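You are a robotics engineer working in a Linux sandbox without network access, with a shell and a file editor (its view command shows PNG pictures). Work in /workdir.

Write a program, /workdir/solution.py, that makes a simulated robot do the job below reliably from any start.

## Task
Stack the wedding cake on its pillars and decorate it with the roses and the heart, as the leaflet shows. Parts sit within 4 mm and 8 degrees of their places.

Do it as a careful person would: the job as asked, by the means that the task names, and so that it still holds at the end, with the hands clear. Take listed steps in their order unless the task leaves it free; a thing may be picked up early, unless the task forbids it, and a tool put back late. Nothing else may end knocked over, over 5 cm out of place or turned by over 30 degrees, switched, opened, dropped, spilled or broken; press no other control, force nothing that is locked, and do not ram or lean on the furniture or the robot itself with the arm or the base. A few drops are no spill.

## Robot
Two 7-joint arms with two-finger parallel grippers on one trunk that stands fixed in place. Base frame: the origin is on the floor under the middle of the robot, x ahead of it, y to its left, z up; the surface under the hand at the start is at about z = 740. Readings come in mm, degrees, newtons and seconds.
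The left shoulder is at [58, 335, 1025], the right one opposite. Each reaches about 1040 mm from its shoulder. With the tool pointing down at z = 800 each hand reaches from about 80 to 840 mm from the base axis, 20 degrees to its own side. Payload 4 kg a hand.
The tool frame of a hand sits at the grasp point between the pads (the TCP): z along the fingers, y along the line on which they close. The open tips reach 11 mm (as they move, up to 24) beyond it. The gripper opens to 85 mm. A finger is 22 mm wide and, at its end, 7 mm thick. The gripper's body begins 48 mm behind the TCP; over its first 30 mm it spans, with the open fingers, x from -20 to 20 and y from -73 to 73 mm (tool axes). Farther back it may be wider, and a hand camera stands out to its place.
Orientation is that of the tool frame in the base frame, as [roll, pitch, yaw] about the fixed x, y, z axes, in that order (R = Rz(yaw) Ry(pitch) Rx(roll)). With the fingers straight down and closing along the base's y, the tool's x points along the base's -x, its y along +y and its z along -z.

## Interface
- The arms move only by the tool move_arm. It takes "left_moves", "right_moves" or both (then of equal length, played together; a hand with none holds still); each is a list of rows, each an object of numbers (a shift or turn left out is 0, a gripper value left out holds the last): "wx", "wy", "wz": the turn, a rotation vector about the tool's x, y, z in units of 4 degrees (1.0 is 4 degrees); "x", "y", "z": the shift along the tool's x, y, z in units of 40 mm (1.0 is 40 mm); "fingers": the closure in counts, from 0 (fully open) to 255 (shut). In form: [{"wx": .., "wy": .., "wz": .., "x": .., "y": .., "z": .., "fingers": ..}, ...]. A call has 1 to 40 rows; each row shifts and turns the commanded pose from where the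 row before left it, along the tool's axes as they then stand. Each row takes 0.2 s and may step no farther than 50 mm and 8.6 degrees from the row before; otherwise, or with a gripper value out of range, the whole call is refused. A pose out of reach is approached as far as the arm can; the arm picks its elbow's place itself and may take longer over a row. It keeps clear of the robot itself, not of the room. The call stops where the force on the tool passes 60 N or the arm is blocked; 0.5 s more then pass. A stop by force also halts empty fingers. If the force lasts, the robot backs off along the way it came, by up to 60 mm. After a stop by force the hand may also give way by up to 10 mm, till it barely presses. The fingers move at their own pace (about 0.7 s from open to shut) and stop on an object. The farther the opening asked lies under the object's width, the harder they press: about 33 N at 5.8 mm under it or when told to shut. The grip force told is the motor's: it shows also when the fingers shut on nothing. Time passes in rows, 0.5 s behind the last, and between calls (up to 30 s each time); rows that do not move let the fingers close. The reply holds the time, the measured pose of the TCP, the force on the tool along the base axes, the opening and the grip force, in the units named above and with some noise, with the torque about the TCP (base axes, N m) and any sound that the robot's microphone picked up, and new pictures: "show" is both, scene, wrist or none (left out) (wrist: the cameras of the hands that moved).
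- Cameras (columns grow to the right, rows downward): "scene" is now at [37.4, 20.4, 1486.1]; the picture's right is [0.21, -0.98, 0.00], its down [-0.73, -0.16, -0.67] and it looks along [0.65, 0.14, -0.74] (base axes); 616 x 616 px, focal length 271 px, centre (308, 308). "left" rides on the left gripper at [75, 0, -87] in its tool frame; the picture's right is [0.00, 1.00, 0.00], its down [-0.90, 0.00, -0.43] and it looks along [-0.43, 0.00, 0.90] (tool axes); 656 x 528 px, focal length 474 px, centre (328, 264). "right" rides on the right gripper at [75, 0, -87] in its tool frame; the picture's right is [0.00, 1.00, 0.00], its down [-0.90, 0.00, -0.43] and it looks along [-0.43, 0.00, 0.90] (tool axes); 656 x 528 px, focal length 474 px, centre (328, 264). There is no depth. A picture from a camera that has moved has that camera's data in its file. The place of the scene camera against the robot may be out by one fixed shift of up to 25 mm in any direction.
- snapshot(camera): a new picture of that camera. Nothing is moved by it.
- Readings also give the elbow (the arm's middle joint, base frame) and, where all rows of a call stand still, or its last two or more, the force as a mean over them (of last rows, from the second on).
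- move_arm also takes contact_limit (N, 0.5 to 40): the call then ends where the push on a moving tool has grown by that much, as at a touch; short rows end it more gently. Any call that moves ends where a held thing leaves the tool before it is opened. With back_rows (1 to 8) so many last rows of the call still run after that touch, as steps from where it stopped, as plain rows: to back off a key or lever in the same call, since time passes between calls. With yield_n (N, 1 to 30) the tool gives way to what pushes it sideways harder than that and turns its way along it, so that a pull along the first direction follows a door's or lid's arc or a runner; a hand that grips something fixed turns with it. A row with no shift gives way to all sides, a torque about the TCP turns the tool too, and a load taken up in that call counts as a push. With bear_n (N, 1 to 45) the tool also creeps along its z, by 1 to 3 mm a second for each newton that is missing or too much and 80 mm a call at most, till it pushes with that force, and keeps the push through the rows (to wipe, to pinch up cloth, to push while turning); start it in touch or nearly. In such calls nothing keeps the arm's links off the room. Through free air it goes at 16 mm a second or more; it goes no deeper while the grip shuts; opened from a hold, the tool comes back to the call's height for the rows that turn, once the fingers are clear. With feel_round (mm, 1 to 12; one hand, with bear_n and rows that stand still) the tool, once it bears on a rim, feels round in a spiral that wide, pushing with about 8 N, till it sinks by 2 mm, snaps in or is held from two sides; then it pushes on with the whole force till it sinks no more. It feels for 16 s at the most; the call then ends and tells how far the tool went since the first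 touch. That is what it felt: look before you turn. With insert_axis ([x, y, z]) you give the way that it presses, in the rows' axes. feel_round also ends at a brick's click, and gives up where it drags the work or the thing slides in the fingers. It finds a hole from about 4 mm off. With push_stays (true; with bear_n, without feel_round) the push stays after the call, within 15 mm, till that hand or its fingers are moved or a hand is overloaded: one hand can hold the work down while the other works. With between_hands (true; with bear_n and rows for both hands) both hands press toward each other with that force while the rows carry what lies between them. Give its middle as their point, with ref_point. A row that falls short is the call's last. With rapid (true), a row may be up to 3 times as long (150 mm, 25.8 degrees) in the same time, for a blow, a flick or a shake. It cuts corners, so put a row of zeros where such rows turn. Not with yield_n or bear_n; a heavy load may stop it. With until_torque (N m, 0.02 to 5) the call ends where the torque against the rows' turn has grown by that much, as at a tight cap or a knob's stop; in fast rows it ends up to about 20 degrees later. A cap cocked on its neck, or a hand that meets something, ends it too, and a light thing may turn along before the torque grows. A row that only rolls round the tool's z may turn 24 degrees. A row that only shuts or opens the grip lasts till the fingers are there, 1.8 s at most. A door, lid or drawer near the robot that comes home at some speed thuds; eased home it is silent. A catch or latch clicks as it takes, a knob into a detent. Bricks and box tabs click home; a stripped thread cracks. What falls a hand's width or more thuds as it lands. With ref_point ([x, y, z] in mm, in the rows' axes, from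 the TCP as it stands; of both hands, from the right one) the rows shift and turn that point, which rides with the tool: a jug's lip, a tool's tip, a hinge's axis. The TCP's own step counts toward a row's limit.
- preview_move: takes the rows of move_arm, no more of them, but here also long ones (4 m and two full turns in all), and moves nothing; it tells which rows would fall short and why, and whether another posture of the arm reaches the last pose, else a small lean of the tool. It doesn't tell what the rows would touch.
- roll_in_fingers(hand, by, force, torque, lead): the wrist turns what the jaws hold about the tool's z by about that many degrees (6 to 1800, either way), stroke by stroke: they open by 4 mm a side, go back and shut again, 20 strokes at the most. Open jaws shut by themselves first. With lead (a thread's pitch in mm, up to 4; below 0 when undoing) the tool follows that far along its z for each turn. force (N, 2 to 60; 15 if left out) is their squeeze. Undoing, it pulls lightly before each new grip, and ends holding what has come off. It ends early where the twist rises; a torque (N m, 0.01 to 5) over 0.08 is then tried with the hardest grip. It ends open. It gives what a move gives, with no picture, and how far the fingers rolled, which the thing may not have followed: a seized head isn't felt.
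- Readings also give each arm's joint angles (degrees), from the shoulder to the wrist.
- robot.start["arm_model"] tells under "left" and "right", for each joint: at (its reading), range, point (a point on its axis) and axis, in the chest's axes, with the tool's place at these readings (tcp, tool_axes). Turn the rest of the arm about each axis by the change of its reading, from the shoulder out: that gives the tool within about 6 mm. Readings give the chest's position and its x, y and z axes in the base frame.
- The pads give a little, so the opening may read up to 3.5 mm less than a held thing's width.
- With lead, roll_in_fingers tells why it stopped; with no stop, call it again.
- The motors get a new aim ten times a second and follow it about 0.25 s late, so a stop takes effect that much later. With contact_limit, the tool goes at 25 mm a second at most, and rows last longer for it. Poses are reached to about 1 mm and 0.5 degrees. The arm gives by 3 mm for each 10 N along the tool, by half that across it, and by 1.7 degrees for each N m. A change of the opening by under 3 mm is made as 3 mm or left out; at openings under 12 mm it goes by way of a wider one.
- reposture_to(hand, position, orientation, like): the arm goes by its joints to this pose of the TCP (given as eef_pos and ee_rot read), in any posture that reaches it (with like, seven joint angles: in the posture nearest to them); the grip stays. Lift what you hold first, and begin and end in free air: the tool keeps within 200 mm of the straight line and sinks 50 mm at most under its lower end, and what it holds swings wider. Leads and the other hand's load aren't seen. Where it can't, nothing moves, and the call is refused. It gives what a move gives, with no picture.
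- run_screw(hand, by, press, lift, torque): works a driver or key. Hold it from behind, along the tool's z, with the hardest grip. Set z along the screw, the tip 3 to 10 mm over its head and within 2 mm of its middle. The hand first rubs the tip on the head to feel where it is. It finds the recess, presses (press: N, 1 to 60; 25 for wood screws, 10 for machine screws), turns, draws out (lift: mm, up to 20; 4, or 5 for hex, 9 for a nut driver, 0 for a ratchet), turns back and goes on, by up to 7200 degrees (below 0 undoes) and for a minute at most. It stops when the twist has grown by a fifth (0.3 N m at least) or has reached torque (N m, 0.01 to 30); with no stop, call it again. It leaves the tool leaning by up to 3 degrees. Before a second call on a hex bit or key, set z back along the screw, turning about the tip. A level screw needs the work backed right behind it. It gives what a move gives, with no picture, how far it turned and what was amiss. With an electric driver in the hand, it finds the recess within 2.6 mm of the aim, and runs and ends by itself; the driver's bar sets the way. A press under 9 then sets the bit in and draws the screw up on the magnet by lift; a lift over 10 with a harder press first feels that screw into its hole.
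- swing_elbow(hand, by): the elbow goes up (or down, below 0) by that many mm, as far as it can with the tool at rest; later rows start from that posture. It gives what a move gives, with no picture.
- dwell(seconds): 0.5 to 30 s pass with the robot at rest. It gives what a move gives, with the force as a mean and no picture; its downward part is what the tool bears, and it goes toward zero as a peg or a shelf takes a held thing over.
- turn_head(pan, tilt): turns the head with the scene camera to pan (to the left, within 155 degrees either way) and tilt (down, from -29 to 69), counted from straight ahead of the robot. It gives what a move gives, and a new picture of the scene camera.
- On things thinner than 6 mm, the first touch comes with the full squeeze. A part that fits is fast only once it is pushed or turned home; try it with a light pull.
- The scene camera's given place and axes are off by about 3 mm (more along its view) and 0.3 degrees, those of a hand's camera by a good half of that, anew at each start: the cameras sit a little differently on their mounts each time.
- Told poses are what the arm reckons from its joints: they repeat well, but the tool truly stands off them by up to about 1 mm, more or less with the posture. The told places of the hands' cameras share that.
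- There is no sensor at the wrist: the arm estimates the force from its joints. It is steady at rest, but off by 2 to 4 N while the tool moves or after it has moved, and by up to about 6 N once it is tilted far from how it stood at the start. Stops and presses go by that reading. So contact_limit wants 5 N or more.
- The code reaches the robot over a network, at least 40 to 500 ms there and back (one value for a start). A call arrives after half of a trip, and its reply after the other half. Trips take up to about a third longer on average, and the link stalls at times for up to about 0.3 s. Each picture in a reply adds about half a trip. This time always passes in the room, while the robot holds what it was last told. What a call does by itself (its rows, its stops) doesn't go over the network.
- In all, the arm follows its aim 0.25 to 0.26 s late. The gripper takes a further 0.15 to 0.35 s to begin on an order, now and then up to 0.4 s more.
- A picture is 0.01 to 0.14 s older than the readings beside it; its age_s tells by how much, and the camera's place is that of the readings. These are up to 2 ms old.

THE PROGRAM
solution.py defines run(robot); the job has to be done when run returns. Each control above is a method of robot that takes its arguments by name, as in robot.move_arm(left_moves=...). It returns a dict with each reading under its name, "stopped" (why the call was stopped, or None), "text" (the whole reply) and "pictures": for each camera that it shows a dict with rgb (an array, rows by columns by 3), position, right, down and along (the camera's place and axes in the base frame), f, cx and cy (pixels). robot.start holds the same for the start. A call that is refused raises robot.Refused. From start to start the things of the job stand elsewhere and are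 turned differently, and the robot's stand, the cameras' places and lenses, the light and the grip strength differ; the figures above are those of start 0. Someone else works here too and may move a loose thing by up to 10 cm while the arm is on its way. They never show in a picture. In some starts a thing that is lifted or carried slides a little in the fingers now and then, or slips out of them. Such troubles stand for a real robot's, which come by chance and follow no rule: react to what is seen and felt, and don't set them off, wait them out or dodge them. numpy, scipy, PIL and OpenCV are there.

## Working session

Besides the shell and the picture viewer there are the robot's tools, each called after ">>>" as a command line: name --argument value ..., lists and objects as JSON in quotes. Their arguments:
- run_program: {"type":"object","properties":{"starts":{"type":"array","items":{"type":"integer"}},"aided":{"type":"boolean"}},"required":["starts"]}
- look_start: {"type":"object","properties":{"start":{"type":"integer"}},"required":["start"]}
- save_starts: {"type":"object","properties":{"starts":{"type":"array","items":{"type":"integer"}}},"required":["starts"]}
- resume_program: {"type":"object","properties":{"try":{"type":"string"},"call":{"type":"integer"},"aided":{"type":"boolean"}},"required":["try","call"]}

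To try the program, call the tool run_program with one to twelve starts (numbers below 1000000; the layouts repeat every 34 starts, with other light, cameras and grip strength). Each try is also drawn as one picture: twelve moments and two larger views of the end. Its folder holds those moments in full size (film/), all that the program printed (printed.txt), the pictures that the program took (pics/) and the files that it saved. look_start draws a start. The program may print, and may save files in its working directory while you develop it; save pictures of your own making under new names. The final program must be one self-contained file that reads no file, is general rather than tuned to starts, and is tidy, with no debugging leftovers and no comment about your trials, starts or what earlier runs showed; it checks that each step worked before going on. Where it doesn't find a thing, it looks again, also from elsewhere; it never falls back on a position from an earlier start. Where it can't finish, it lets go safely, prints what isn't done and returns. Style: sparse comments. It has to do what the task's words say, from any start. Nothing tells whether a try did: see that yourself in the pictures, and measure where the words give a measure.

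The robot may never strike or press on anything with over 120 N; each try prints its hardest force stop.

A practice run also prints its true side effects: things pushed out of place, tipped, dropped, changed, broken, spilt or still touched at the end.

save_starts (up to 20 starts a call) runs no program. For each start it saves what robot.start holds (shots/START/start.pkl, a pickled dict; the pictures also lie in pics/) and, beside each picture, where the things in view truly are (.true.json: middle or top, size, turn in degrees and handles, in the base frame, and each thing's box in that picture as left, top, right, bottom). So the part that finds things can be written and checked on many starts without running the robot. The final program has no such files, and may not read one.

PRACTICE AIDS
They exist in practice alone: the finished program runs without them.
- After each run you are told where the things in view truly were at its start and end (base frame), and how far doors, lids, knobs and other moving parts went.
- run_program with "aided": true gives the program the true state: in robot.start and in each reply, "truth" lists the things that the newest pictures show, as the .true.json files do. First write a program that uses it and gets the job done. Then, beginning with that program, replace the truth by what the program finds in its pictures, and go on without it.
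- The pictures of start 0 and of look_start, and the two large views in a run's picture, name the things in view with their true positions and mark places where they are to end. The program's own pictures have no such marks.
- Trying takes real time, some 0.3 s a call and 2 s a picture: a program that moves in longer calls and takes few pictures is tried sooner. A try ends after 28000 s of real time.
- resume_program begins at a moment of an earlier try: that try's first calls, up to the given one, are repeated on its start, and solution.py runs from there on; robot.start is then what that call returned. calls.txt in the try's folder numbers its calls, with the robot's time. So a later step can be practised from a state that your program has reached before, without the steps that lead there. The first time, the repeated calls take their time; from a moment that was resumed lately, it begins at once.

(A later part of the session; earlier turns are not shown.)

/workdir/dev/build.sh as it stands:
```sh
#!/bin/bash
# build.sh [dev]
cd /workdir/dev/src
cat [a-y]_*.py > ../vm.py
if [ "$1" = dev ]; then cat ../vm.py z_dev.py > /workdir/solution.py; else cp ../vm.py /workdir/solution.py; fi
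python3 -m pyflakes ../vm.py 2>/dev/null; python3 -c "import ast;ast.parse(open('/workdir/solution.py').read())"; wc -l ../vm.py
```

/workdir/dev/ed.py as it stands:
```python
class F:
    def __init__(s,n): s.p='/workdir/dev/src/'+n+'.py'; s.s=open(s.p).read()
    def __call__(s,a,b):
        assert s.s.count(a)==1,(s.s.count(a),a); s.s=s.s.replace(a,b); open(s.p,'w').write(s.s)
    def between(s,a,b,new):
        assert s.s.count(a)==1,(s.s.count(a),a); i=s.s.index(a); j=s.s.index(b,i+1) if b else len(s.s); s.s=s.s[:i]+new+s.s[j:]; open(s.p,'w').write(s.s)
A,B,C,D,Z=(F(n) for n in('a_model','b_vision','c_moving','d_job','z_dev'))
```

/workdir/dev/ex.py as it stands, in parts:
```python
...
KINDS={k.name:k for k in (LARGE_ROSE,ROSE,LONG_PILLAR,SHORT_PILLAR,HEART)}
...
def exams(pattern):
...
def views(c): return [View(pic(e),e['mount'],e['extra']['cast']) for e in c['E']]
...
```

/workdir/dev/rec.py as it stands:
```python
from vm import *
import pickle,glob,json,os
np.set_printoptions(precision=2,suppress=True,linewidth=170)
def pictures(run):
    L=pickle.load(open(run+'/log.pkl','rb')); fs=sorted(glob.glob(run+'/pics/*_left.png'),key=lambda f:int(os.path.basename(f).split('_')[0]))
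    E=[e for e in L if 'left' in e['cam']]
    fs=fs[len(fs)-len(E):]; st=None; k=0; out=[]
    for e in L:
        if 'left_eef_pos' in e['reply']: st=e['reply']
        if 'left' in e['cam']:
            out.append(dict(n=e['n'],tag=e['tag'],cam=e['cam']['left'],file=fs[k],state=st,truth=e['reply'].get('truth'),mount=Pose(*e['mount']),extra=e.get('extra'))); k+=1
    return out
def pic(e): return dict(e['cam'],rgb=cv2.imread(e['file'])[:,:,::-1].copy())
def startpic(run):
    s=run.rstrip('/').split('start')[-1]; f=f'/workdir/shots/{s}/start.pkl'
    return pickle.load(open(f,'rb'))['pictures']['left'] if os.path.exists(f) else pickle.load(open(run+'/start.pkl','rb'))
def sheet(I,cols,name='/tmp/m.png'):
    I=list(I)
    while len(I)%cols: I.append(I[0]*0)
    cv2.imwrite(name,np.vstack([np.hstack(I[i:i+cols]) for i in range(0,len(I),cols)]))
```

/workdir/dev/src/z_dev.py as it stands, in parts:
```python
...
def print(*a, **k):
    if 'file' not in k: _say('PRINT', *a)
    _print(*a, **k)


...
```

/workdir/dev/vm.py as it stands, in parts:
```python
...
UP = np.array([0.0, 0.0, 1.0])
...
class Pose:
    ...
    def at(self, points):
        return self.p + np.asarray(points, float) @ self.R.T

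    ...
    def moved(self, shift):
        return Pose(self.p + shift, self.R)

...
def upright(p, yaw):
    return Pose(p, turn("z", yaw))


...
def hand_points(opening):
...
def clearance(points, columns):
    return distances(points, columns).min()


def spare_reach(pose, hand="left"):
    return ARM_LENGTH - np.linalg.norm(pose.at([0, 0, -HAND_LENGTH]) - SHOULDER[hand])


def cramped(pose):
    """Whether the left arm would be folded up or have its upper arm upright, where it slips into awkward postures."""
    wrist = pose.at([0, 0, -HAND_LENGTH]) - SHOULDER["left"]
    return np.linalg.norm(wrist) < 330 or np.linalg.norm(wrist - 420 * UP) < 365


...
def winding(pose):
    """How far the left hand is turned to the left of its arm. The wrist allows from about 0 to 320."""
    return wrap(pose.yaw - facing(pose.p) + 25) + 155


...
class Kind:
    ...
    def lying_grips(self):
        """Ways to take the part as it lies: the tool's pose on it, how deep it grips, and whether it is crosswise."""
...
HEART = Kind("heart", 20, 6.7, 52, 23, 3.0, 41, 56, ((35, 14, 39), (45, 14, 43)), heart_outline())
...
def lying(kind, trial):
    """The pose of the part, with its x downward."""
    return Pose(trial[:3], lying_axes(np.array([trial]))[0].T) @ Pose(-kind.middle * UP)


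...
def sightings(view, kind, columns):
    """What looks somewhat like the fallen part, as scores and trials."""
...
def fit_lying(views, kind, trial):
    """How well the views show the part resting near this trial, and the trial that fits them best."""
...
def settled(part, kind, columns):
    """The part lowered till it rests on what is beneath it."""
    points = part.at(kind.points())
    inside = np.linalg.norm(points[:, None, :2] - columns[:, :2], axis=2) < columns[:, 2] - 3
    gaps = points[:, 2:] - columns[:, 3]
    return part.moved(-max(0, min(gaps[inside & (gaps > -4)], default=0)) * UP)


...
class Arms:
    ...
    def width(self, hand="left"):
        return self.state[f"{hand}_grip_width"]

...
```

```bash
cd /workdir/runs; grep -l "left the tool\|left the fingers" */dev.txt */printed.txt 2>/dev/null | grep -v "^03[678]" | head -40; echo; for r in $(ls -d *_start12) 035_start53; do echo "--- $r"; cat $r/printed.txt | head -8 | cut -c1-200; grep -E "STOP|PRINT" $r/dev.txt 2>/dev/null | cut -c1-220 | head; done
```

```text
019_start1/dev.txt
020_start6/dev.txt
020_start8/dev.txt
021_start34/dev.txt
021_start37/dev.txt
025_start12/dev.txt
025_start39/dev.txt
025_start41/dev.txt
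025_start42/dev.txt
026_start0/dev.txt
027_start0/dev.txt
027_start102/dev.txt
027_start34/dev.txt
027_start68/dev.txt
028_start43/dev.txt
028_start46/dev.txt
028_start47/dev.txt
028_start50/dev.txt
031_start53/dev.txt
032_start53/dev.txt
034_start53/dev.txt
035_start53/dev.txt
011_start0/printed.txt
025_start12/printed.txt
025_start42/printed.txt
031_start53/printed.txt
032_start53/printed.txt
035_start53/printed.txt

--- 020_start12
Stopped: the small tier is not to be seen on its pillars. Not done: the small tier, the heart.
sits small tier 
--- 022_start12
Trying again: the middle tier is not where it was.
Trying again: the middle tier is not where it was.
Trying again: the middle tier is not where it was.
Trying again: the middle tier is not where it was.
Trying again: the middle tier is not where it was.
Trying again: the middle tier is not where it was.
Stopped: the middle tier is not where it was. Not done: the middle tier, the short pillars, the small tier, the heart.
push_middle 
[c283 t339] PRINT Trying again: the middle tier is not where it was.
[c303 t364] PRINT Trying again: the middle tier is not where it was.
[c323 t388] PRINT Trying again: the middle tier is not where it was.
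[c343 t412] PRINT Trying again: the middle tier is not where it was.
[c363 t436] PRINT Trying again: the middle tier is not where it was.
[c383 t459] PRINT Trying again: the middle tier is not where it was.
[c403 t483] PRINT Stopped: the middle tier is not where it was. Not done: the middle tier, the short pillars, the small tier, the heart.
[c407 t489] PRINT push_middle 
--- 023_start12
Trying again: the fingers did not close on the large rose.
Trying again: the fingers did not close on the large rose.
Trying again: the fingers did not close on the large rose.
Trying again: the fingers did not close on the large rose.
Trying again: the fingers did not close on the large rose.
Trying again: the fingers did not close on the large rose.
Stopped: the fingers did not close on the large rose. Not done: the large rose, the small roses, the long pillars, the middle tier, the short pillars, the small tier, the heart.
take large rose
[c61 t62] PRINT Trying again: the fingers did not close on the large rose.
[c75 t80] PRINT Trying again: the fingers did not close on the large rose.
[c89 t99] PRINT Trying again: the fingers did not close on the large rose.
[c103 t118] PRINT Trying again: the fingers did not close on the large rose.
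[c117 t137] PRINT Trying again: the fingers did not close on the large rose.
[c131 t156] PRINT Trying again: the fingers did not close on the large rose.
[c145 t175] PRINT Stopped: the fingers did not close on the large rose. Not done: the large rose, the small roses, the long pillars, the middle tier, the short pillars, the small tier, the heart.
[c149 t182] PRINT take large rose
--- 024_start12
Trying again: there is no free way for the left hand.
Trying again: there is no free way for the left hand.
Trying again: there is no free way for the left hand.
Trying again: there is no free way for the left hand.
Trying again: there is no free way for the left hand.
Trying again: there is no free way for the left hand.
Stopped: there is no free way for the left hand. Not done: the middle tier, the short pillars, the small tier, the heart.
push_middle 
[c318 t366] PRINT Trying again: there is no free way for the left hand.
[c360 t383] PRINT Trying again: there is no free way for the left hand.
[c402 t401] PRINT Trying again: there is no free way for the left hand.
[c444 t418] PRINT Trying again: there is no free way for the left hand.
[c486 t435] PRINT Trying again: there is no free way for the left hand.
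[c528 t453] PRINT Trying again: there is no free way for the left hand.
[c570 t470] PRINT Stopped: there is no free way for the left hand. Not done: the middle tier, the short pillars, the small tier, the heart.
[c570 t470] PRINT push_middle 
--- 025_start12
Trying again: the left hand did not get there (stopped in row 7 (left hand): the held thing left the tool; the commanded pose is now the measured one).
Trying again: the long pillar is lost.
Trying again: the long pillar is lost.
Trying again: the long pillar is lost.
Trying again: the long pillar is lost.
Trying again: the long pillar is lost.
Stopped: the long pillar is lost. Not done: the long pillars, the middle tier, the short pillars, the small tier, the heart.
trace bottom tier -36,36
[c248 t300] STOP stopped in row 7 (left hand): the held thing left the tool; the commanded pose is now the measured one F [0.1, -2.7, -0.1] w 9.2
[c248 t300] PRINT Trying again: the left hand did not get there (stopped in row 7 (left hand): the held thing left the tool; the commanded pose is now the measured one).
[c270 t324] PRINT Trying again: the long pillar is lost.
[c292 t348] PRINT Trying again: the long pillar is lost.
[c314 t371] PRINT Trying again: the long pillar is lost.
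[c336 t395] PRINT Trying again: the long pillar is lost.
[c358 t419] PRINT Trying again: the long pillar is lost.
[c380 t443] PRINT Stopped: the long pillar is lost. Not done: the long pillars, the middle tier, the short pillars, the small tier, the heart.
[c384 t452] PRINT trace bottom tier -36,36
--- 035_start53
Trying again: the left hand did not get there (stopped in row 5 (left hand): the held thing left the tool; the commanded pose is now the measured one).
Trying again: the heart is lost.
Trying again: the heart is lost.
Trying again: the heart is lost.
Trying again: the heart is lost.
Trying again: the heart is lost.
Traceback (most recent call last):
  File "solution.py", line 1371, in run
[c57 t896] STOP stopped in row 9 (left hand): the held thing left the tool; the commanded pose is now the measured one F [0.7, -1.0, -0.2] w 50.7
[c95 t957] STOP stopped in row 5 (left hand): the held thing left the tool; the commanded pose is now the measured one F [-2.2, -1.1, 1.1] w 35.5
[c95 t957] PRINT Trying again: the left hand did not get there (stopped in row 5 (left hand): the held thing left the tool; the commanded pose is now the measured one).
[c117 t988] PRINT Trying again: the heart is lost.
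[c139 t1019] PRINT Trying again: the heart is lost.
[c161 t1051] PRINT Trying again: the heart is lost.
[c183 t1082] PRINT Trying again: the heart is lost.
[c205 t1113] PRINT Trying again: the heart is lost.
[c227 t1144] PRINT trace small tier 0,0
```

```bash
cd /workdir/dev; python3 - <<'E'
import pickle,numpy as np,glob
np.set_printoptions(precision=0,suppress=True,linewidth=200)
for run,n0,name in(('025_start12',248,'long pillar'),('035_start53',95,'heart')):
    L=pickle.load(open(f'/workdir/runs/{run}/log.pkl','rb'))
    for e in L:
        if n0-7<=e['n']<=n0+1: r=e['reply']; print(e['n'],e['name'],e['tag'],r.get('t'),r.get('left_eef_pos'),r.get('left_grip_width'),r.get('heard'))
    S=[]
    for e in L:
        if e['n']>n0:
            for t in e['reply'].get('truth') or []:
                if name in t['name'] and t['tilt']>5 and t['centre'] not in S: S.append(t['centre']); print('  ',e['n'],t['centre'],t['tilt'])
for f in sorted(glob.glob('/workdir/runs/0[12]*/dev.txt')+glob.glob('/workdir/runs/03[0-5]*/dev.txt')):
    s=open(f).read()
    k=[l[:90] for l in s.splitlines() if 'REFIT' in l]
    if k: print(f.split('/')[3],len(k),k[:2])
E
```

```text
241 move_arm take long pillar 294.0 [587.9, -194.0, 826.5] 14.8 None
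242 move_arm take long pillar 296.2 [588.2, -193.7, 867.2] 14.8 None
243 preview_move take long pillar None None None None
244 move_arm take long pillar 297.8 [560.1, -182.9, 927.9] 14.8 None
245 snapshot take long pillar None None None None
246 snapshot take long pillar None None None None
247 preview_move insert bottom tier -36,36 None None None None
248 move_arm insert bottom tier -36,36 300.5 [533.9, 47.2, 969.2] 9.2 thud
249 move_arm insert bottom tier -36,36 302.9 [533.3, 47.2, 1058.9] 9.2 None
   249 [512.0, -88.0, 792.0] 90
88 move_arm take heart 947.4 [569.4, -156.9, 833.4] 41.7 None
89 move_arm take heart 949.7 [569.5, -156.9, 863.8] 41.7 None
90 preview_move take heart None None None None
91 move_arm take heart 952.0 [539.7, -153.8, 926.5] 41.7 None
92 snapshot take heart None None None None
93 snapshot take heart None None None None
94 preview_move insert small tier 0,0 None None None None
95 move_arm insert small tier 0,0 957.1 [548.4, 1.8, 1045.4] 35.5 thud, thud
96 move_arm insert small tier 0,0 959.8 [548.1, 2.1, 1135.3] 35.5 None
   96 [414.0, 4.0, 746.0] 95
022_start13 4 ['[c204 t226] REFIT long pillar [ 1.8 -0.  -1.4] pitch [-0.  -0.5 -0. ]', '[c233 t265] REFIT long pillar [ 1.7  0.  -1.3] pitch [-0.  -0.2 -0. ]']
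022_start36 1 ['[c261 t378] REFIT long pillar [ 2.3  0.  -3. ] pitch [-0.  2.  0.]']
024_start40 1 ['[c252 t353] REFIT long pillar [ 1.3  0.  -3. ] pitch [-0.  2. -0.]']
025_start13 5 ['[c171 t199] REFIT long pillar [ 1.8 -0.  -1.3] pitch [-0.  0. -0.]', '[c197 t235] REFIT long pillar [ 2.   0.  -1.4] pitch [-0.  -0.2 -0. ]']
025_start18 8 ['[c518 t672] REFIT heart [-3.  -0.   1.6] pitch [-0.  -1.6 -0. ]', '[c528 t684] REFIT heart [20.1 -0.   3.5] pitch [-0.  18.9  0. ]']
028_start47 1 ['[c493 t658] REFIT heart [-2.2 -0.  -0.3] pitch [-0.   0.2  0. ]']
028_start49 1 ['[c431 t555] REFIT short pillar [ 1.6  0.  -1.3] pitch [-0.  -0.7 -0. ]']
028_start50 1 ['[c518 t868] REFIT heart [0.  5.9 1. ] pitch [ 4.3 -0.  -3.1]']
```

```bash
cd /workdir/dev; cat > t29.py <<'E'
from ex import *
import sys
seen=[]
for c in exams(sys.argv[1]):
    k=c['kind']
    if len(c['E'])<2 or any(np.linalg.norm(c['trial'][:3]-s)<25 for r,s in seen if r==c['run']): continue
    V=views(c)
    S=sorted([(s,t) for v in V for s,t in sightings(v,k,c['columns']) if np.linalg.norm(t[:3]-c['trial'][:3])<30],key=lambda o:-o[0])
    R=[fit_lying(V,k,t) for _,t in S[:4]]
    if not R: continue
    s,t=max(R,key=lambda o:o[0])
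    if s<0.52: continue
    seen.append((c['run'],c['trial'][:3]))
    pickle.dump((k.name,t,c['columns']),open('/tmp/case_%s_%d.pkl'%(c['run'].strip('/'),c['n']),'wb'))
E
cat > t30.py <<'E'
from ex import *
np.set_printoptions(precision=1,suppress=True,linewidth=200)
for f in sorted(glob.glob('/tmp/case_*.pkl')):
    name,t,columns=pickle.load(open(f,'rb')); kind=KINDS[name]; part=settled(lying(kind,t),kind,columns)
    out=[]
    for extra in (10,5):
        points=np.vstack([hand_points(kind.width+extra),hand_points(kind.width)]); best=[-99,-99,-99]
        for (tool,depth,cross),spin in product(kind.lying_grips(),[0] if kind is HEART else range(0,360,15)):
            pose=part@upright([0,0,0],spin)@tool
            if pose.R[2,2]>-0.4: continue
            c=clearance(pose.at(points),columns); best[0]=max(best[0],c)
            if 5<winding(pose)<305 and not cramped(pose):
                best[1]=max(best[1],c)
                if spare_reach(pose.moved(70*UP))>5: best[2]=max(best[2],c)
        out.append(np.array(best))
    if out[0][2]<1.2: print(f[10:-4],name,t,*out)
E
python3 t29.py '03[67]*' & python3 t29.py '038*'; wait; ls /tmp/case_* | wc -l; python3 t30.py
```

```text
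54
037_start10_726 short pillar [579.4 339.9 748.8 -17.6  89. ] [-1.5 -2.1 -2.1] [-0.7 -2.5 -2.5]
037_start10_932 heart [ 464.6 -211.3  745.    18.5   95. ] [0.5 0.5 0.5] [0.5 0.5 0.5]
037_start15_1040 heart [383.  -71.4 746.  288.3  94.3] [-10.4 -12.8 -12.8] [ -8.8 -11.2 -11.2]
037_start15_286 rose [610.3 435.1 753.9 255.   88. ] [-5.8 -5.8 -5.8] [-5.7 -5.7 -5.7]
037_start15_689 short pillar [514.2 360.5 750.2 -23.3  89. ] [-0.1 -0.1 -0.1] [2. 2. 2.]
037_start3_621 long pillar [566.8  60.  750.5  -8.6  89. ] [-3.5 -3.5 -3.5] [-1.1 -1.1 -1.1]
037_start3_814 short pillar [569.8  36.2 748.7  -1.3  89. ] [-10. -10. -10.] [-8.5 -8.5 -8.5]
037_start6_611 heart [413.   17.4 745.1  70.1  92.4] [0.7 0.7 0.7] [2.2 2.2 2.2]
038_start0_100 heart [651.3 326.7 743.5 192.8  94.8] [ -2.9  -2.9 -10.1] [-2.9 -2.9 -8. ]
038_start0_267 rose [821.3 175.7 754.9 158.8  65.9] [13.2 13.2 -9.8] [13.2 13.2 -9.8]
038_start0_720 short pillar [585.   44.  748.7 -24.7  89. ] [-4.8 -4.8 -4.8] [-2.4 -2.4 -2.4]
038_start11_236 large rose [594.8 -43.5 797.9 228.5  65.9] [1.4 1.4 0.4] [1.4 1.4 0.4]
038_start13_197 heart [817.2 290.8 743.1  75.9  94.8] [  2.9   2.9 -99. ] [  2.9   2.9 -99. ]
038_start13_742 short pillar [549.3   8.8 747.9  -7.   89. ] [-2.5 -2.5 -2.5] [-2.3 -2.3 -2.3]
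038_start17_100 heart [630.  408.2 747.2 261.6  89.4] [-15.6 -15.6 -15.6] [-15.6 -15.6 -15.6]
038_start4_96 heart [393.7 -80.7 743.  310.5  94.9] [-2.2 -2.2 -2.2] [-2.2 -2.2 -2.2]
038_start7_100 heart [559.3 112.4 747.2 281.1  92.8] [-11.6 -28.8 -28.8] [ -9.6 -28.9 -28.9]
```

```bash
cd /workdir/dev; python3 - <<'E'
from ed import *
D("opening = kind.width + 10","opening = kind.width + 7.5")
D("-4 < self.arms.width() - kind.width < 7","-4 < self.arms.width() - kind.width < 6")
D("clearance(pose.at(points), columns) > 1.2)","clearance(pose.at(points), columns) > 0.8)")
D('''            with suppress(Trouble):
                found +=''','''            with suppress(*self.troubles):
                found +=''')
D('''                with suppress(Trouble):
                    if clearance''','''                with suppress(*self.troubles):
                    if clearance''')
E
./build.sh; awk 'length>120{print FILENAME": "FNR": "length}' src/[a-d]*.py; (python3 mock.py 0 1 2 3 4 5 6 7 8 9 > /tmp/a.txt 2>&1 & python3 mock.py 10 11 12 13 14 15 16 17 18 19 > /tmp/b.txt 2>&1; wait); cat /tmp/a.txt /tmp/b.txt | cut -c1-200
```

```text
1495 ../vm.py
src/a_model.py: 223: 127
src/b_vision.py: 255: 122
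src/d_job.py: 368: 121
0 ok calls 360 rows 2226 pics 144 cpu 9 | push [586. 409.]->[448. 350.]; carry b90 sw0 z887 
1 ok calls 361 rows 2251 pics 144 cpu 9 | push [572. 417.]->[411. 383.]; carry b95 sw-9 z887 
2 ok calls 361 rows 2252 pics 144 cpu 8 | push [579. 436.]->[396. 369.]; carry b70 sw23 z887 
3 ok calls 361 rows 2247 pics 144 cpu 9 | push [516. 426.]->[371. 389.]; carry b105 sw-20 z887 
4 ok calls 360 rows 2234 pics 144 cpu 9 | push [525. 434.]->[451. 360.]; carry b85 sw7 z887 
5 ok calls 361 rows 2217 pics 144 cpu 8 | push [541. 410.]->[431. 362.]; carry b85 sw8 z887 
6 ok calls 361 rows 2247 pics 144 cpu 9 | push [516. 438.]->[404. 394.]; carry b70 sw24 z887 
7 ok calls 361 rows 2224 pics 144 cpu 9 | push [568. 445.]->[440. 341.]; carry b75 sw22 z887 
8 ok calls 361 rows 2227 pics 144 cpu 8 | push [488. 408.]->[371. 382.]; carry b100 sw-20 z887 
9 ok calls 361 rows 2232 pics 144 cpu 9 | push [589. 445.]->[428. 364.]; carry b90 sw7 z887 
10 ok calls 361 rows 2263 pics 144 cpu 8 | push [576. 422.]->[415. 386.]; carry b80 sw13 z887 
11 ok calls 361 rows 2277 pics 144 cpu 8 | push [541. 444.]->[382. 399.]; carry b85 sw17 z887 
12 ok calls 361 rows 2224 pics 144 cpu 8 | push [521. 420.]->[431. 365.]; carry b80 sw15 z887 
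13 ok calls 361 rows 2271 pics 144 cpu 8 | push [540. 441.]->[372. 375.]; carry b100 sw-18 z887 
14 ok calls 361 rows 2236 pics 144 cpu 9 | push [585. 425.]->[449. 362.]; carry b100 sw-17 z887 
15 ok calls 360 rows 2238 pics 144 cpu 8 | push [526. 445.]->[452. 350.]; carry b90 sw2 z887 
16 ok calls 361 rows 2273 pics 144 cpu 8 | push [580. 445.]->[377. 391.]; carry b80 sw8 z887 
17 ok calls 361 rows 2231 pics 144 cpu 9 | push [544. 418.]->[435. 368.]; carry b70 sw25 z887 
18 ok calls 361 rows 2252 pics 144 cpu 8 | push [489. 416.]->[387. 391.]; carry b80 sw19 z887 
19 ok calls 361 rows 2229 pics 144 cpu 9 | push [564. 434.]->[437. 354.]; carry b90 sw2 z887 
```

```bash
cd /workdir/dev; cp -r src src_v5; ./build.sh dev
```

```text
1495 ../vm.py
```

>>> run_program --starts '[12,53,18,70,71,72,73,74]' --aided true

```text
start 12: the program ran to its end; ended at 677 s after 527 calls; force stops 0; side effects: none; picture: runs/039_start12/film.png
truly, at the start (base frame, mm): bottom cake tier middle [653.0, 181.0, 781.0], turned -85.0 degrees; middle cake tier middle [521.0, 420.0, 773.0], turned -100.0 degrees; small cake tier middle [693.0, 363.0, 769.0], turned -96.0 degrees; long pillar middle [659.0, -59.0, 802.0], turned -114.0 degrees; short pillar middle [612.0, -38.0, 796.0], turned -114.0 degrees; sugar rose middle [517.0, 4.0, 781.0], turned -114.0 degrees; long pillar middle [639.0, -105.0, 802.0], turned -114.0 degrees; short pillar middle [591.0, -84.0, 796.0], turned -114.0 degrees; sugar rose middle [496.0, -41.0, 781.0], turned -114.0 degrees; long pillar middle [619.0, -151.0, 802.0], turned -114.0 degrees; short pillar middle [571.0, -129.0, 796.0], turned -114.0 degrees; sugar rose middle [476.0, -87.0, 781.0], turned -114.0 degrees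; long pillar middle [598.0, -196.0, 802.0], turned -114.0 degrees; short pillar middle [551.0, -175.0, 796.0], turned -114.0 degrees; sugar rose middle [456.0, -133.0, 781.0], turned -114.0 degrees; large sugar rose middle [554.0, -40.0, 783.0], turned -114.0 degrees
truly, at the end (base frame, mm): bottom cake tier middle [653.0, 181.0, 781.0], turned -85.0 degrees; middle cake tier middle [654.0, 180.0, 920.0], turned -85.0 degrees; small cake tier middle [654.0, 178.0, 1027.0], turned -86.0 degrees; sugar rose middle [583.0, 174.0, 821.0], turned -95.0 degrees; sugar rose middle [648.0, 250.0, 821.0], turned -124.0 degrees; long pillar middle [620.0, 141.0, 842.0], turned -81.0 degrees; short pillar middle [631.0, 198.0, 967.0], turned -115.0 degrees; sugar rose middle [658.0, 111.0, 821.0], turned -138.0 degrees; long pillar middle [614.0, 213.0, 842.0], turned -94.0 degrees; short pillar middle [634.0, 156.0, 967.0], turned -84.0 degrees; heart topper middle [655.0, 178.0, 1071.0], turned -86.0 degrees; gingerbread fence middle [585.0, 659.0, 774.0], turned -90.0 degrees; striped candy stick middle [535.0, 695.0, 770.0], turned -90.0 degrees; lower tree half middle [630.0, 653.0, 781.0], turned -90.0 degrees; spacer ring middle [580.0, -465.0, 745.0], turned -90.0 degrees; ribbed ring middle [580.0, -375.0, 747.0], turned -90.0 degrees
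Trying again: the small tier is not where it was.
insert small tier 0,0

start 53: the program ran to its end; ended at 876 s after 514 calls; force stops 0; side effects: none; picture: runs/039_start53/film.png
truly, at the start (base frame, mm): bottom cake tier middle [661.0, 169.0, 781.0], turned -87.0 degrees; middle cake tier middle [565.0, 434.0, 773.0], turned -89.0 degrees; small cake tier middle [713.0, 400.0, 769.0], turned -99.0 degrees; long pillar middle [695.0, -46.0, 802.0], turned -97.0 degrees; short pillar middle [643.0, -40.0, 796.0], turned -97.0 degrees; sugar rose middle [540.0, -28.0, 781.0], turned -97.0 degrees; long pillar middle [689.0, -96.0, 802.0], turned -97.0 degrees; short pillar middle [637.0, -90.0, 796.0], turned -97.0 degrees; sugar rose middle [534.0, -78.0, 781.0], turned -97.0 degrees; long pillar middle [683.0, -146.0, 802.0], turned -97.0 degrees; short pillar middle [632.0, -140.0, 796.0], turned -97.0 degrees; sugar rose middle [528.0, -128.0, 781.0], turned -97.0 degrees; long pillar middle [678.0, -195.0, 802.0], turned -97.0 degrees; short pillar middle [626.0, -189.0, 796.0], turned -97.0 degrees; sugar rose middle [523.0, -177.0, 781.0], turned -97.0 degrees; large sugar rose middle [589.0, -59.0, 783.0], turned -97.0 degrees
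truly, at the end (base frame, mm): bottom cake tier middle [661.0, 169.0, 781.0], turned -87.0 degrees; middle cake tier middle [661.0, 167.0, 920.0], turned -87.0 degrees; small cake tier middle [661.0, 167.0, 1027.0], turned -87.0 degrees; sugar rose middle [665.0, 99.0, 821.0], turned -57.0 degrees; long pillar middle [627.0, 131.0, 842.0], turned -83.0 degrees; short pillar middle [639.0, 186.0, 967.0], turned -116.0 degrees; sugar rose middle [658.0, 239.0, 821.0], turned -54.0 degrees; long pillar middle [623.0, 203.0, 842.0], turned -78.0 degrees; short pillar middle [641.0, 145.0, 967.0], turned -85.0 degrees; sugar rose middle [591.0, 165.0, 821.0], turned -54.0 degrees; large sugar rose middle [662.0, 169.0, 823.0], turned -81.0 degrees; heart topper middle [662.0, 166.0, 1071.0], turned -87.0 degrees; gingerbread fence middle [585.0, 659.0, 774.0], turned -90.0 degrees; striped candy stick middle [535.0, 695.0, 770.0], turned -90.0 degrees; lower tree half middle [630.0, 653.0, 781.0], turned -90.0 degrees; spacer ring middle [580.0, -465.0, 745.0], turned -90.0 degrees
insert small tier 0,0

start 18: the program ran to its end; ended at 699 s after 550 calls; force stops 0; side effects: none; picture: runs/039_start18/film.png
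truly, at the start (base frame, mm): bottom cake tier middle [609.0, 189.0, 781.0], turned -82.0 degrees; middle cake tier middle [489.0, 416.0, 773.0], turned -101.0 degrees; small cake tier middle [667.0, 444.0, 769.0], turned -61.0 degrees; long pillar middle [607.0, -38.0, 802.0], turned -106.0 degrees; short pillar middle [557.0, -24.0, 796.0], turned -106.0 degrees; sugar rose middle [457.0, 5.0, 781.0], turned -106.0 degrees; long pillar middle [593.0, -86.0, 802.0], turned -106.0 degrees; short pillar middle [543.0, -72.0, 796.0], turned -106.0 degrees; sugar rose middle [443.0, -43.0, 781.0], turned -106.0 degrees; long pillar middle [579.0, -134.0, 802.0], turned -106.0 degrees; short pillar middle [529.0, -120.0, 796.0], turned -106.0 degrees; sugar rose middle [429.0, -91.0, 781.0], turned -106.0 degrees; long pillar middle [565.0, -182.0, 802.0], turned -106.0 degrees; short pillar middle [515.0, -168.0, 796.0], turned -106.0 degrees; sugar rose middle [415.0, -139.0, 781.0], turned -106.0 degrees; large sugar rose middle [500.0, -33.0, 783.0], turned -106.0 degrees
truly, at the end (base frame, mm): bottom cake tier middle [609.0, 189.0, 781.0], turned -82.0 degrees; middle cake tier middle [609.0, 189.0, 920.0], turned -83.0 degrees; small cake tier middle [608.0, 189.0, 1027.0], turned -84.0 degrees; sugar rose middle [539.0, 180.0, 821.0], turned -84.0 degrees; long pillar middle [578.0, 148.0, 842.0], turned -85.0 degrees; sugar rose middle [600.0, 258.0, 821.0], turned -124.0 degrees; long pillar middle [568.0, 220.0, 842.0], turned -90.0 degrees; short pillar middle [585.0, 207.0, 967.0], turned -116.0 degrees; sugar rose middle [618.0, 120.0, 821.0], turned -148.0 degrees; short pillar middle [590.0, 166.0, 967.0], turned -84.0 degrees; heart topper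 middle [608.0, 189.0, 1071.0], turned -84.0 degrees; gingerbread fence middle [585.0, 659.0, 774.0], turned -90.0 degrees; striped candy stick middle [535.0, 695.0, 770.0], turned -90.0 degrees; lower tree half middle [630.0, 653.0, 781.0], turned -90.0 degrees; spacer ring middle [580.0, -465.0, 745.0], turned -90.0 degrees; ribbed ring middle [580.0, -375.0, 747.0], turned -90.0 degrees
insert small tier 0,0

start 70: the program ran to its end; ended at 733 s after 523 calls; force stops 0; side effects: none; picture: runs/039_start70/film.png
truly, at the start (base frame, mm): bottom cake tier middle [615.0, 196.0, 781.0], turned -88.0 degrees; middle cake tier middle [579.0, 436.0, 773.0], turned -111.0 degrees; small cake tier middle [734.0, 411.0, 769.0], turned -79.0 degrees; long pillar middle [718.0, 5.0, 802.0], turned -97.0 degrees; short pillar middle [666.0, 11.0, 796.0], turned -97.0 degrees; sugar rose middle [563.0, 24.0, 781.0], turned -97.0 degrees; long pillar middle [712.0, -44.0, 802.0], turned -97.0 degrees; short pillar middle [660.0, -38.0, 796.0], turned -97.0 degrees; sugar rose middle [557.0, -26.0, 781.0], turned -97.0 degrees; long pillar middle [706.0, -94.0, 802.0], turned -97.0 degrees; short pillar middle [654.0, -88.0, 796.0], turned -97.0 degrees; sugar rose middle [551.0, -76.0, 781.0], turned -97.0 degrees; long pillar middle [700.0, -144.0, 802.0], turned -97.0 degrees; short pillar middle [648.0, -138.0, 796.0], turned -97.0 degrees; sugar rose middle [545.0, -125.0, 781.0], turned -97.0 degrees; large sugar rose middle [612.0, -7.0, 783.0], turned -97.0 degrees
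truly, at the end (base frame, mm): bottom cake tier middle [615.0, 196.0, 781.0], turned -88.0 degrees; middle cake tier middle [616.0, 196.0, 920.0], turned -88.0 degrees; small cake tier middle [616.0, 196.0, 1027.0], turned -88.0 degrees; sugar rose middle [545.0, 194.0, 821.0], turned -82.0 degrees; long pillar middle [580.0, 159.0, 842.0], turned -97.0 degrees; sugar rose middle [613.0, 266.0, 821.0], turned -123.0 degrees; long pillar middle [578.0, 231.0, 842.0], turned -79.0 degrees; short pillar middle [594.0, 216.0, 967.0], turned -115.0 degrees; sugar rose middle [617.0, 127.0, 821.0], turned -138.0 degrees; short pillar middle [596.0, 175.0, 967.0], turned -84.0 degrees; heart topper middle [616.0, 196.0, 1071.0], turned -88.0 degrees; gingerbread fence middle [585.0, 659.0, 774.0], turned -90.0 degrees; striped candy stick middle [535.0, 695.0, 770.0], turned -90.0 degrees; lower tree half middle [630.0, 653.0, 781.0], turned -90.0 degrees; spacer ring middle [580.0, -465.0, 745.0], turned -90.0 degrees; ribbed ring middle [580.0, -375.0, 747.0], turned -90.0 degrees
Trying again: the rack is not where it was.
insert small tier 0,0

start 71: the program ran to its end; ended at 798 s after 521 calls; force stops 0; side effects: none; picture: runs/039_start71/film.png
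truly, at the start (base frame, mm): bottom cake tier middle [595.0, 176.0, 781.0], turned -86.0 degrees; middle cake tier middle [516.0, 426.0, 773.0], turned -66.0 degrees; small cake tier middle [698.0, 428.0, 769.0], turned -67.0 degrees; long pillar middle [674.0, -12.0, 802.0], turned -90.0 degrees; short pillar middle [622.0, -11.0, 796.0], turned -90.0 degrees; sugar rose middle [518.0, -11.0, 781.0], turned -90.0 degrees; long pillar middle [674.0, -62.0, 802.0], turned -90.0 degrees; short pillar middle [622.0, -61.0, 796.0], turned -90.0 degrees; sugar rose middle [518.0, -61.0, 781.0], turned -90.0 degrees; long pillar middle [674.0, -112.0, 802.0], turned -90.0 degrees; short pillar middle [622.0, -111.0, 796.0], turned -90.0 degrees; sugar rose middle [518.0, -111.0, 781.0], turned -90.0 degrees; long pillar middle [673.0, -162.0, 802.0], turned -90.0 degrees; short pillar middle [621.0, -161.0, 796.0], turned -90.0 degrees; sugar rose middle [517.0, -161.0, 781.0], turned -90.0 degrees; large sugar rose middle [570.0, -36.0, 783.0], turned -90.0 degrees
truly, at the end (base frame, mm): bottom cake tier middle [595.0, 176.0, 781.0], turned -86.0 degrees; middle cake tier middle [596.0, 175.0, 920.0], turned -86.0 degrees; small cake tier middle [595.0, 175.0, 1027.0], turned -86.0 degrees; sugar rose middle [600.0, 106.0, 821.0], turned -65.0 degrees; long pillar middle [562.0, 138.0, 842.0], turned -92.0 degrees; short pillar middle [573.0, 194.0, 967.0], turned -117.0 degrees; sugar rose middle [591.0, 245.0, 821.0], turned -54.0 degrees; long pillar middle [557.0, 209.0, 842.0], turned -90.0 degrees; short pillar middle [576.0, 154.0, 967.0], turned -89.0 degrees; sugar rose middle [525.0, 171.0, 821.0], turned -61.0 degrees; heart topper middle [595.0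, 175.0, 1071.0], turned -86.0 degrees; gingerbread fence middle [585.0, 659.0, 774.0], turned -90.0 degrees; striped candy stick middle [535.0, 695.0, 770.0], turned -90.0 degrees; lower tree half middle [630.0, 653.0, 781.0], turned -90.0 degrees; spacer ring middle [580.0, -465.0, 745.0], turned -90.0 degrees; ribbed ring middle [580.0, -375.0, 747.0], turned -90.0 degrees
insert small tier 0,0

start 72: the program ran to its end; ended at 801 s after 586 calls; force stops 0; side effects: none; picture: runs/039_start72/film.png
truly, at the start (base frame, mm): bottom cake tier middle [663.0, 198.0, 781.0], turned -85.0 degrees; middle cake tier middle [525.0, 434.0, 773.0], turned -92.0 degrees; small cake tier middle [705.0, 383.0, 769.0], turned -97.0 degrees; long pillar middle [636.0, -42.0, 802.0], turned -111.0 degrees; short pillar middle [587.0, -23.0, 796.0], turned -111.0 degrees; sugar rose middle [490.0, 14.0, 781.0], turned -111.0 degrees; long pillar middle [618.0, -88.0, 802.0], turned -111.0 degrees; short pillar middle [569.0, -70.0, 796.0], turned -111.0 degrees; sugar rose middle [472.0, -33.0, 781.0], turned -111.0 degrees; long pillar middle [600.0, -135.0, 802.0], turned -111.0 degrees; short pillar middle [551.0, -117.0, 796.0], turned -111.0 degrees; sugar rose middle [454.0, -79.0, 781.0], turned -111.0 degrees; long pillar middle [582.0, -182.0, 802.0], turned -111.0 degrees; short pillar middle [533.0, -163.0, 796.0], turned -111.0 degrees; sugar rose middle [436.0, -126.0, 781.0], turned -111.0 degrees; large sugar rose middle [530.0, -28.0, 783.0], turned -111.0 degrees
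truly, at the end (base frame, mm): bottom cake tier middle [663.0, 198.0, 781.0], turned -85.0 degrees; middle cake tier middle [663.0, 197.0, 920.0], turned -86.0 degrees; small cake tier middle [662.0, 197.0, 1027.0], turned -88.0 degrees; sugar rose middle [592.0, 192.0, 821.0], turned -88.0 degrees; long pillar middle [630.0, 159.0, 842.0], turned -81.0 degrees; sugar rose middle [657.0, 268.0, 821.0], turned -125.0 degrees; long pillar middle [624.0, 230.0, 842.0], turned -93.0 degrees; short pillar middle [640.0, 216.0, 967.0], turned -114.0 degrees; sugar rose middle [669.0, 128.0, 821.0], turned -139.0 degrees; short pillar middle [642.0, 175.0, 967.0], turned -82.0 degrees; large sugar rose middle [663.0, 198.0, 823.0], turned -84.0 degrees; heart topper middle [662.0, 197.0, 1071.0], turned -87.0 degrees; gingerbread fence middle [585.0, 659.0, 774.0], turned -90.0 degrees; striped candy stick middle [535.0, 695.0, 770.0], turned -90.0 degrees; lower tree half middle [630.0, 653.0, 781.0], turned -90.0 degrees; spacer ring middle [580.0, -465.0, 745.0], turned -90.0 degrees
Trying again: the small tier was not carried to its place.
Trying again: the small tier was not carried to its place.
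insert small tier 0,0

start 73: the program ran to its end; ended at 906 s after 514 calls; force stops 0; side effects: none; picture: runs/039_start73/film.png
truly, at the start (base frame, mm): bottom cake tier middle [654.0, 169.0, 781.0], turned -89.0 degrees; middle cake tier middle [541.0, 410.0, 773.0], turned -97.0 degrees; small cake tier middle [714.0, 353.0, 769.0], turned -90.0 degrees; long pillar middle [663.0, -20.0, 802.0], turned -93.0 degrees; short pillar middle [611.0, -18.0, 796.0], turned -93.0 degrees; sugar rose middle [508.0, -13.0, 781.0], turned -93.0 degrees; long pillar middle [661.0, -70.0, 802.0], turned -93.0 degrees; short pillar middle [609.0, -68.0, 796.0], turned -93.0 degrees; sugar rose middle [505.0, -63.0, 781.0], turned -93.0 degrees; long pillar middle [659.0, -120.0, 802.0], turned -93.0 degrees; short pillar middle [607.0, -118.0, 796.0], turned -93.0 degrees; sugar rose middle [503.0, -113.0, 781.0], turned -93.0 degrees; long pillar middle [656.0, -170.0, 802.0], turned -93.0 degrees; short pillar middle [604.0, -168.0, 796.0], turned -93.0 degrees; sugar rose middle [501.0, -163.0, 781.0], turned -93.0 degrees; large sugar rose middle [558.0, -41.0, 783.0], turned -93.0 degrees
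truly, at the end (base frame, mm): bottom cake tier middle [654.0, 169.0, 781.0], turned -89.0 degrees; middle cake tier middle [654.0, 170.0, 920.0], turned -89.0 degrees; small cake tier middle [655.0, 170.0, 1027.0], turned -89.0 degrees; sugar rose middle [655.0, 99.0, 821.0], turned -66.0 degrees; long pillar middle [618.0, 133.0, 842.0], turned -91.0 degrees; short pillar middle [633.0, 190.0, 967.0], turned -115.0 degrees; sugar rose middle [653.0, 240.0, 821.0], turned -55.0 degrees; long pillar middle [617.0, 205.0, 842.0], turned -88.0 degrees; short pillar middle [634.0, 149.0, 967.0], turned -85.0 degrees; sugar rose middle [584.0, 169.0, 821.0], turned -61.0 degrees; heart topper middle [655.0, 170.0, 1071.0], turned -89.0 degrees; gingerbread fence middle [585.0, 659.0, 774.0], turned -90.0 degrees; striped candy stick middle [535.0, 695.0, 770.0], turned -90.0 degrees; lower tree half middle [630.0, 653.0, 781.0], turned -90.0 degrees; spacer ring middle [580.0, -465.0, 745.0], turned -90.0 degrees; ribbed ring middle [580.0, -375.0, 747.0], turned -90.0 degrees
insert small tier 0,0

start 74: the program ran to its end; ended at 770 s after 565 calls; force stops 0; side effects: none; picture: runs/039_start74/film.png
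truly, at the start (base frame, mm): bottom cake tier middle [650.0, 202.0, 781.0], turned -87.0 degrees; middle cake tier middle [516.0, 438.0, 773.0], turned -111.0 degrees; small cake tier middle [696.0, 444.0, 769.0], turned -110.0 degrees; long pillar middle [638.0, -40.0, 802.0], turned -99.0 degrees; short pillar middle [587.0, -32.0, 796.0], turned -99.0 degrees; sugar rose middle [484.0, -16.0, 781.0], turned -99.0 degrees; long pillar middle [630.0, -90.0, 802.0], turned -99.0 degrees; short pillar middle [579.0, -82.0, 796.0], turned -99.0 degrees; sugar rose middle [476.0, -65.0, 781.0], turned -99.0 degrees; long pillar middle [623.0, -139.0, 802.0], turned -99.0 degrees; short pillar middle [571.0, -131.0, 796.0], turned -99.0 degrees; sugar rose middle [469.0, -115.0, 781.0], turned -99.0 degrees; long pillar middle [615.0, -189.0, 802.0], turned -99.0 degrees; short pillar middle [564.0, -180.0, 796.0], turned -99.0 degrees; sugar rose middle [461.0, -164.0, 781.0], turned -99.0 degrees; large sugar rose middle [532.0, -49.0, 783.0], turned -99.0 degrees
truly, at the end (base frame, mm): bottom cake tier middle [650.0, 202.0, 781.0], turned -87.0 degrees; middle cake tier middle [650.0, 201.0, 920.0], turned -87.0 degrees; small cake tier middle [649.0, 200.0, 1027.0], turned -88.0 degrees; sugar rose middle [654.0, 133.0, 821.0], turned -67.0 degrees; long pillar middle [617.0, 164.0, 842.0], turned -87.0 degrees; short pillar middle [629.0, 220.0, 967.0], turned -112.0 degrees; sugar rose middle [645.0, 272.0, 821.0], turned -43.0 degrees; long pillar middle [612.0, 236.0, 842.0], turned -83.0 degrees; short pillar middle [629.0, 179.0, 967.0], turned -82.0 degrees; sugar rose middle [580.0, 198.0, 821.0], turned -52.0 degrees; heart topper middle [649.0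, 201.0, 1071.0], turned -88.0 degrees; gingerbread fence middle [585.0, 659.0, 774.0], turned -90.0 degrees; striped candy stick middle [535.0, 695.0, 770.0], turned -90.0 degrees; lower tree half middle [630.0, 653.0, 781.0], turned -90.0 degrees; spacer ring middle [580.0, -465.0, 745.0], turned -90.0 degrees; ribbed ring middle [580.0, -375.0, 747.0], turned -90.0 degrees
insert small tier 0,0
```

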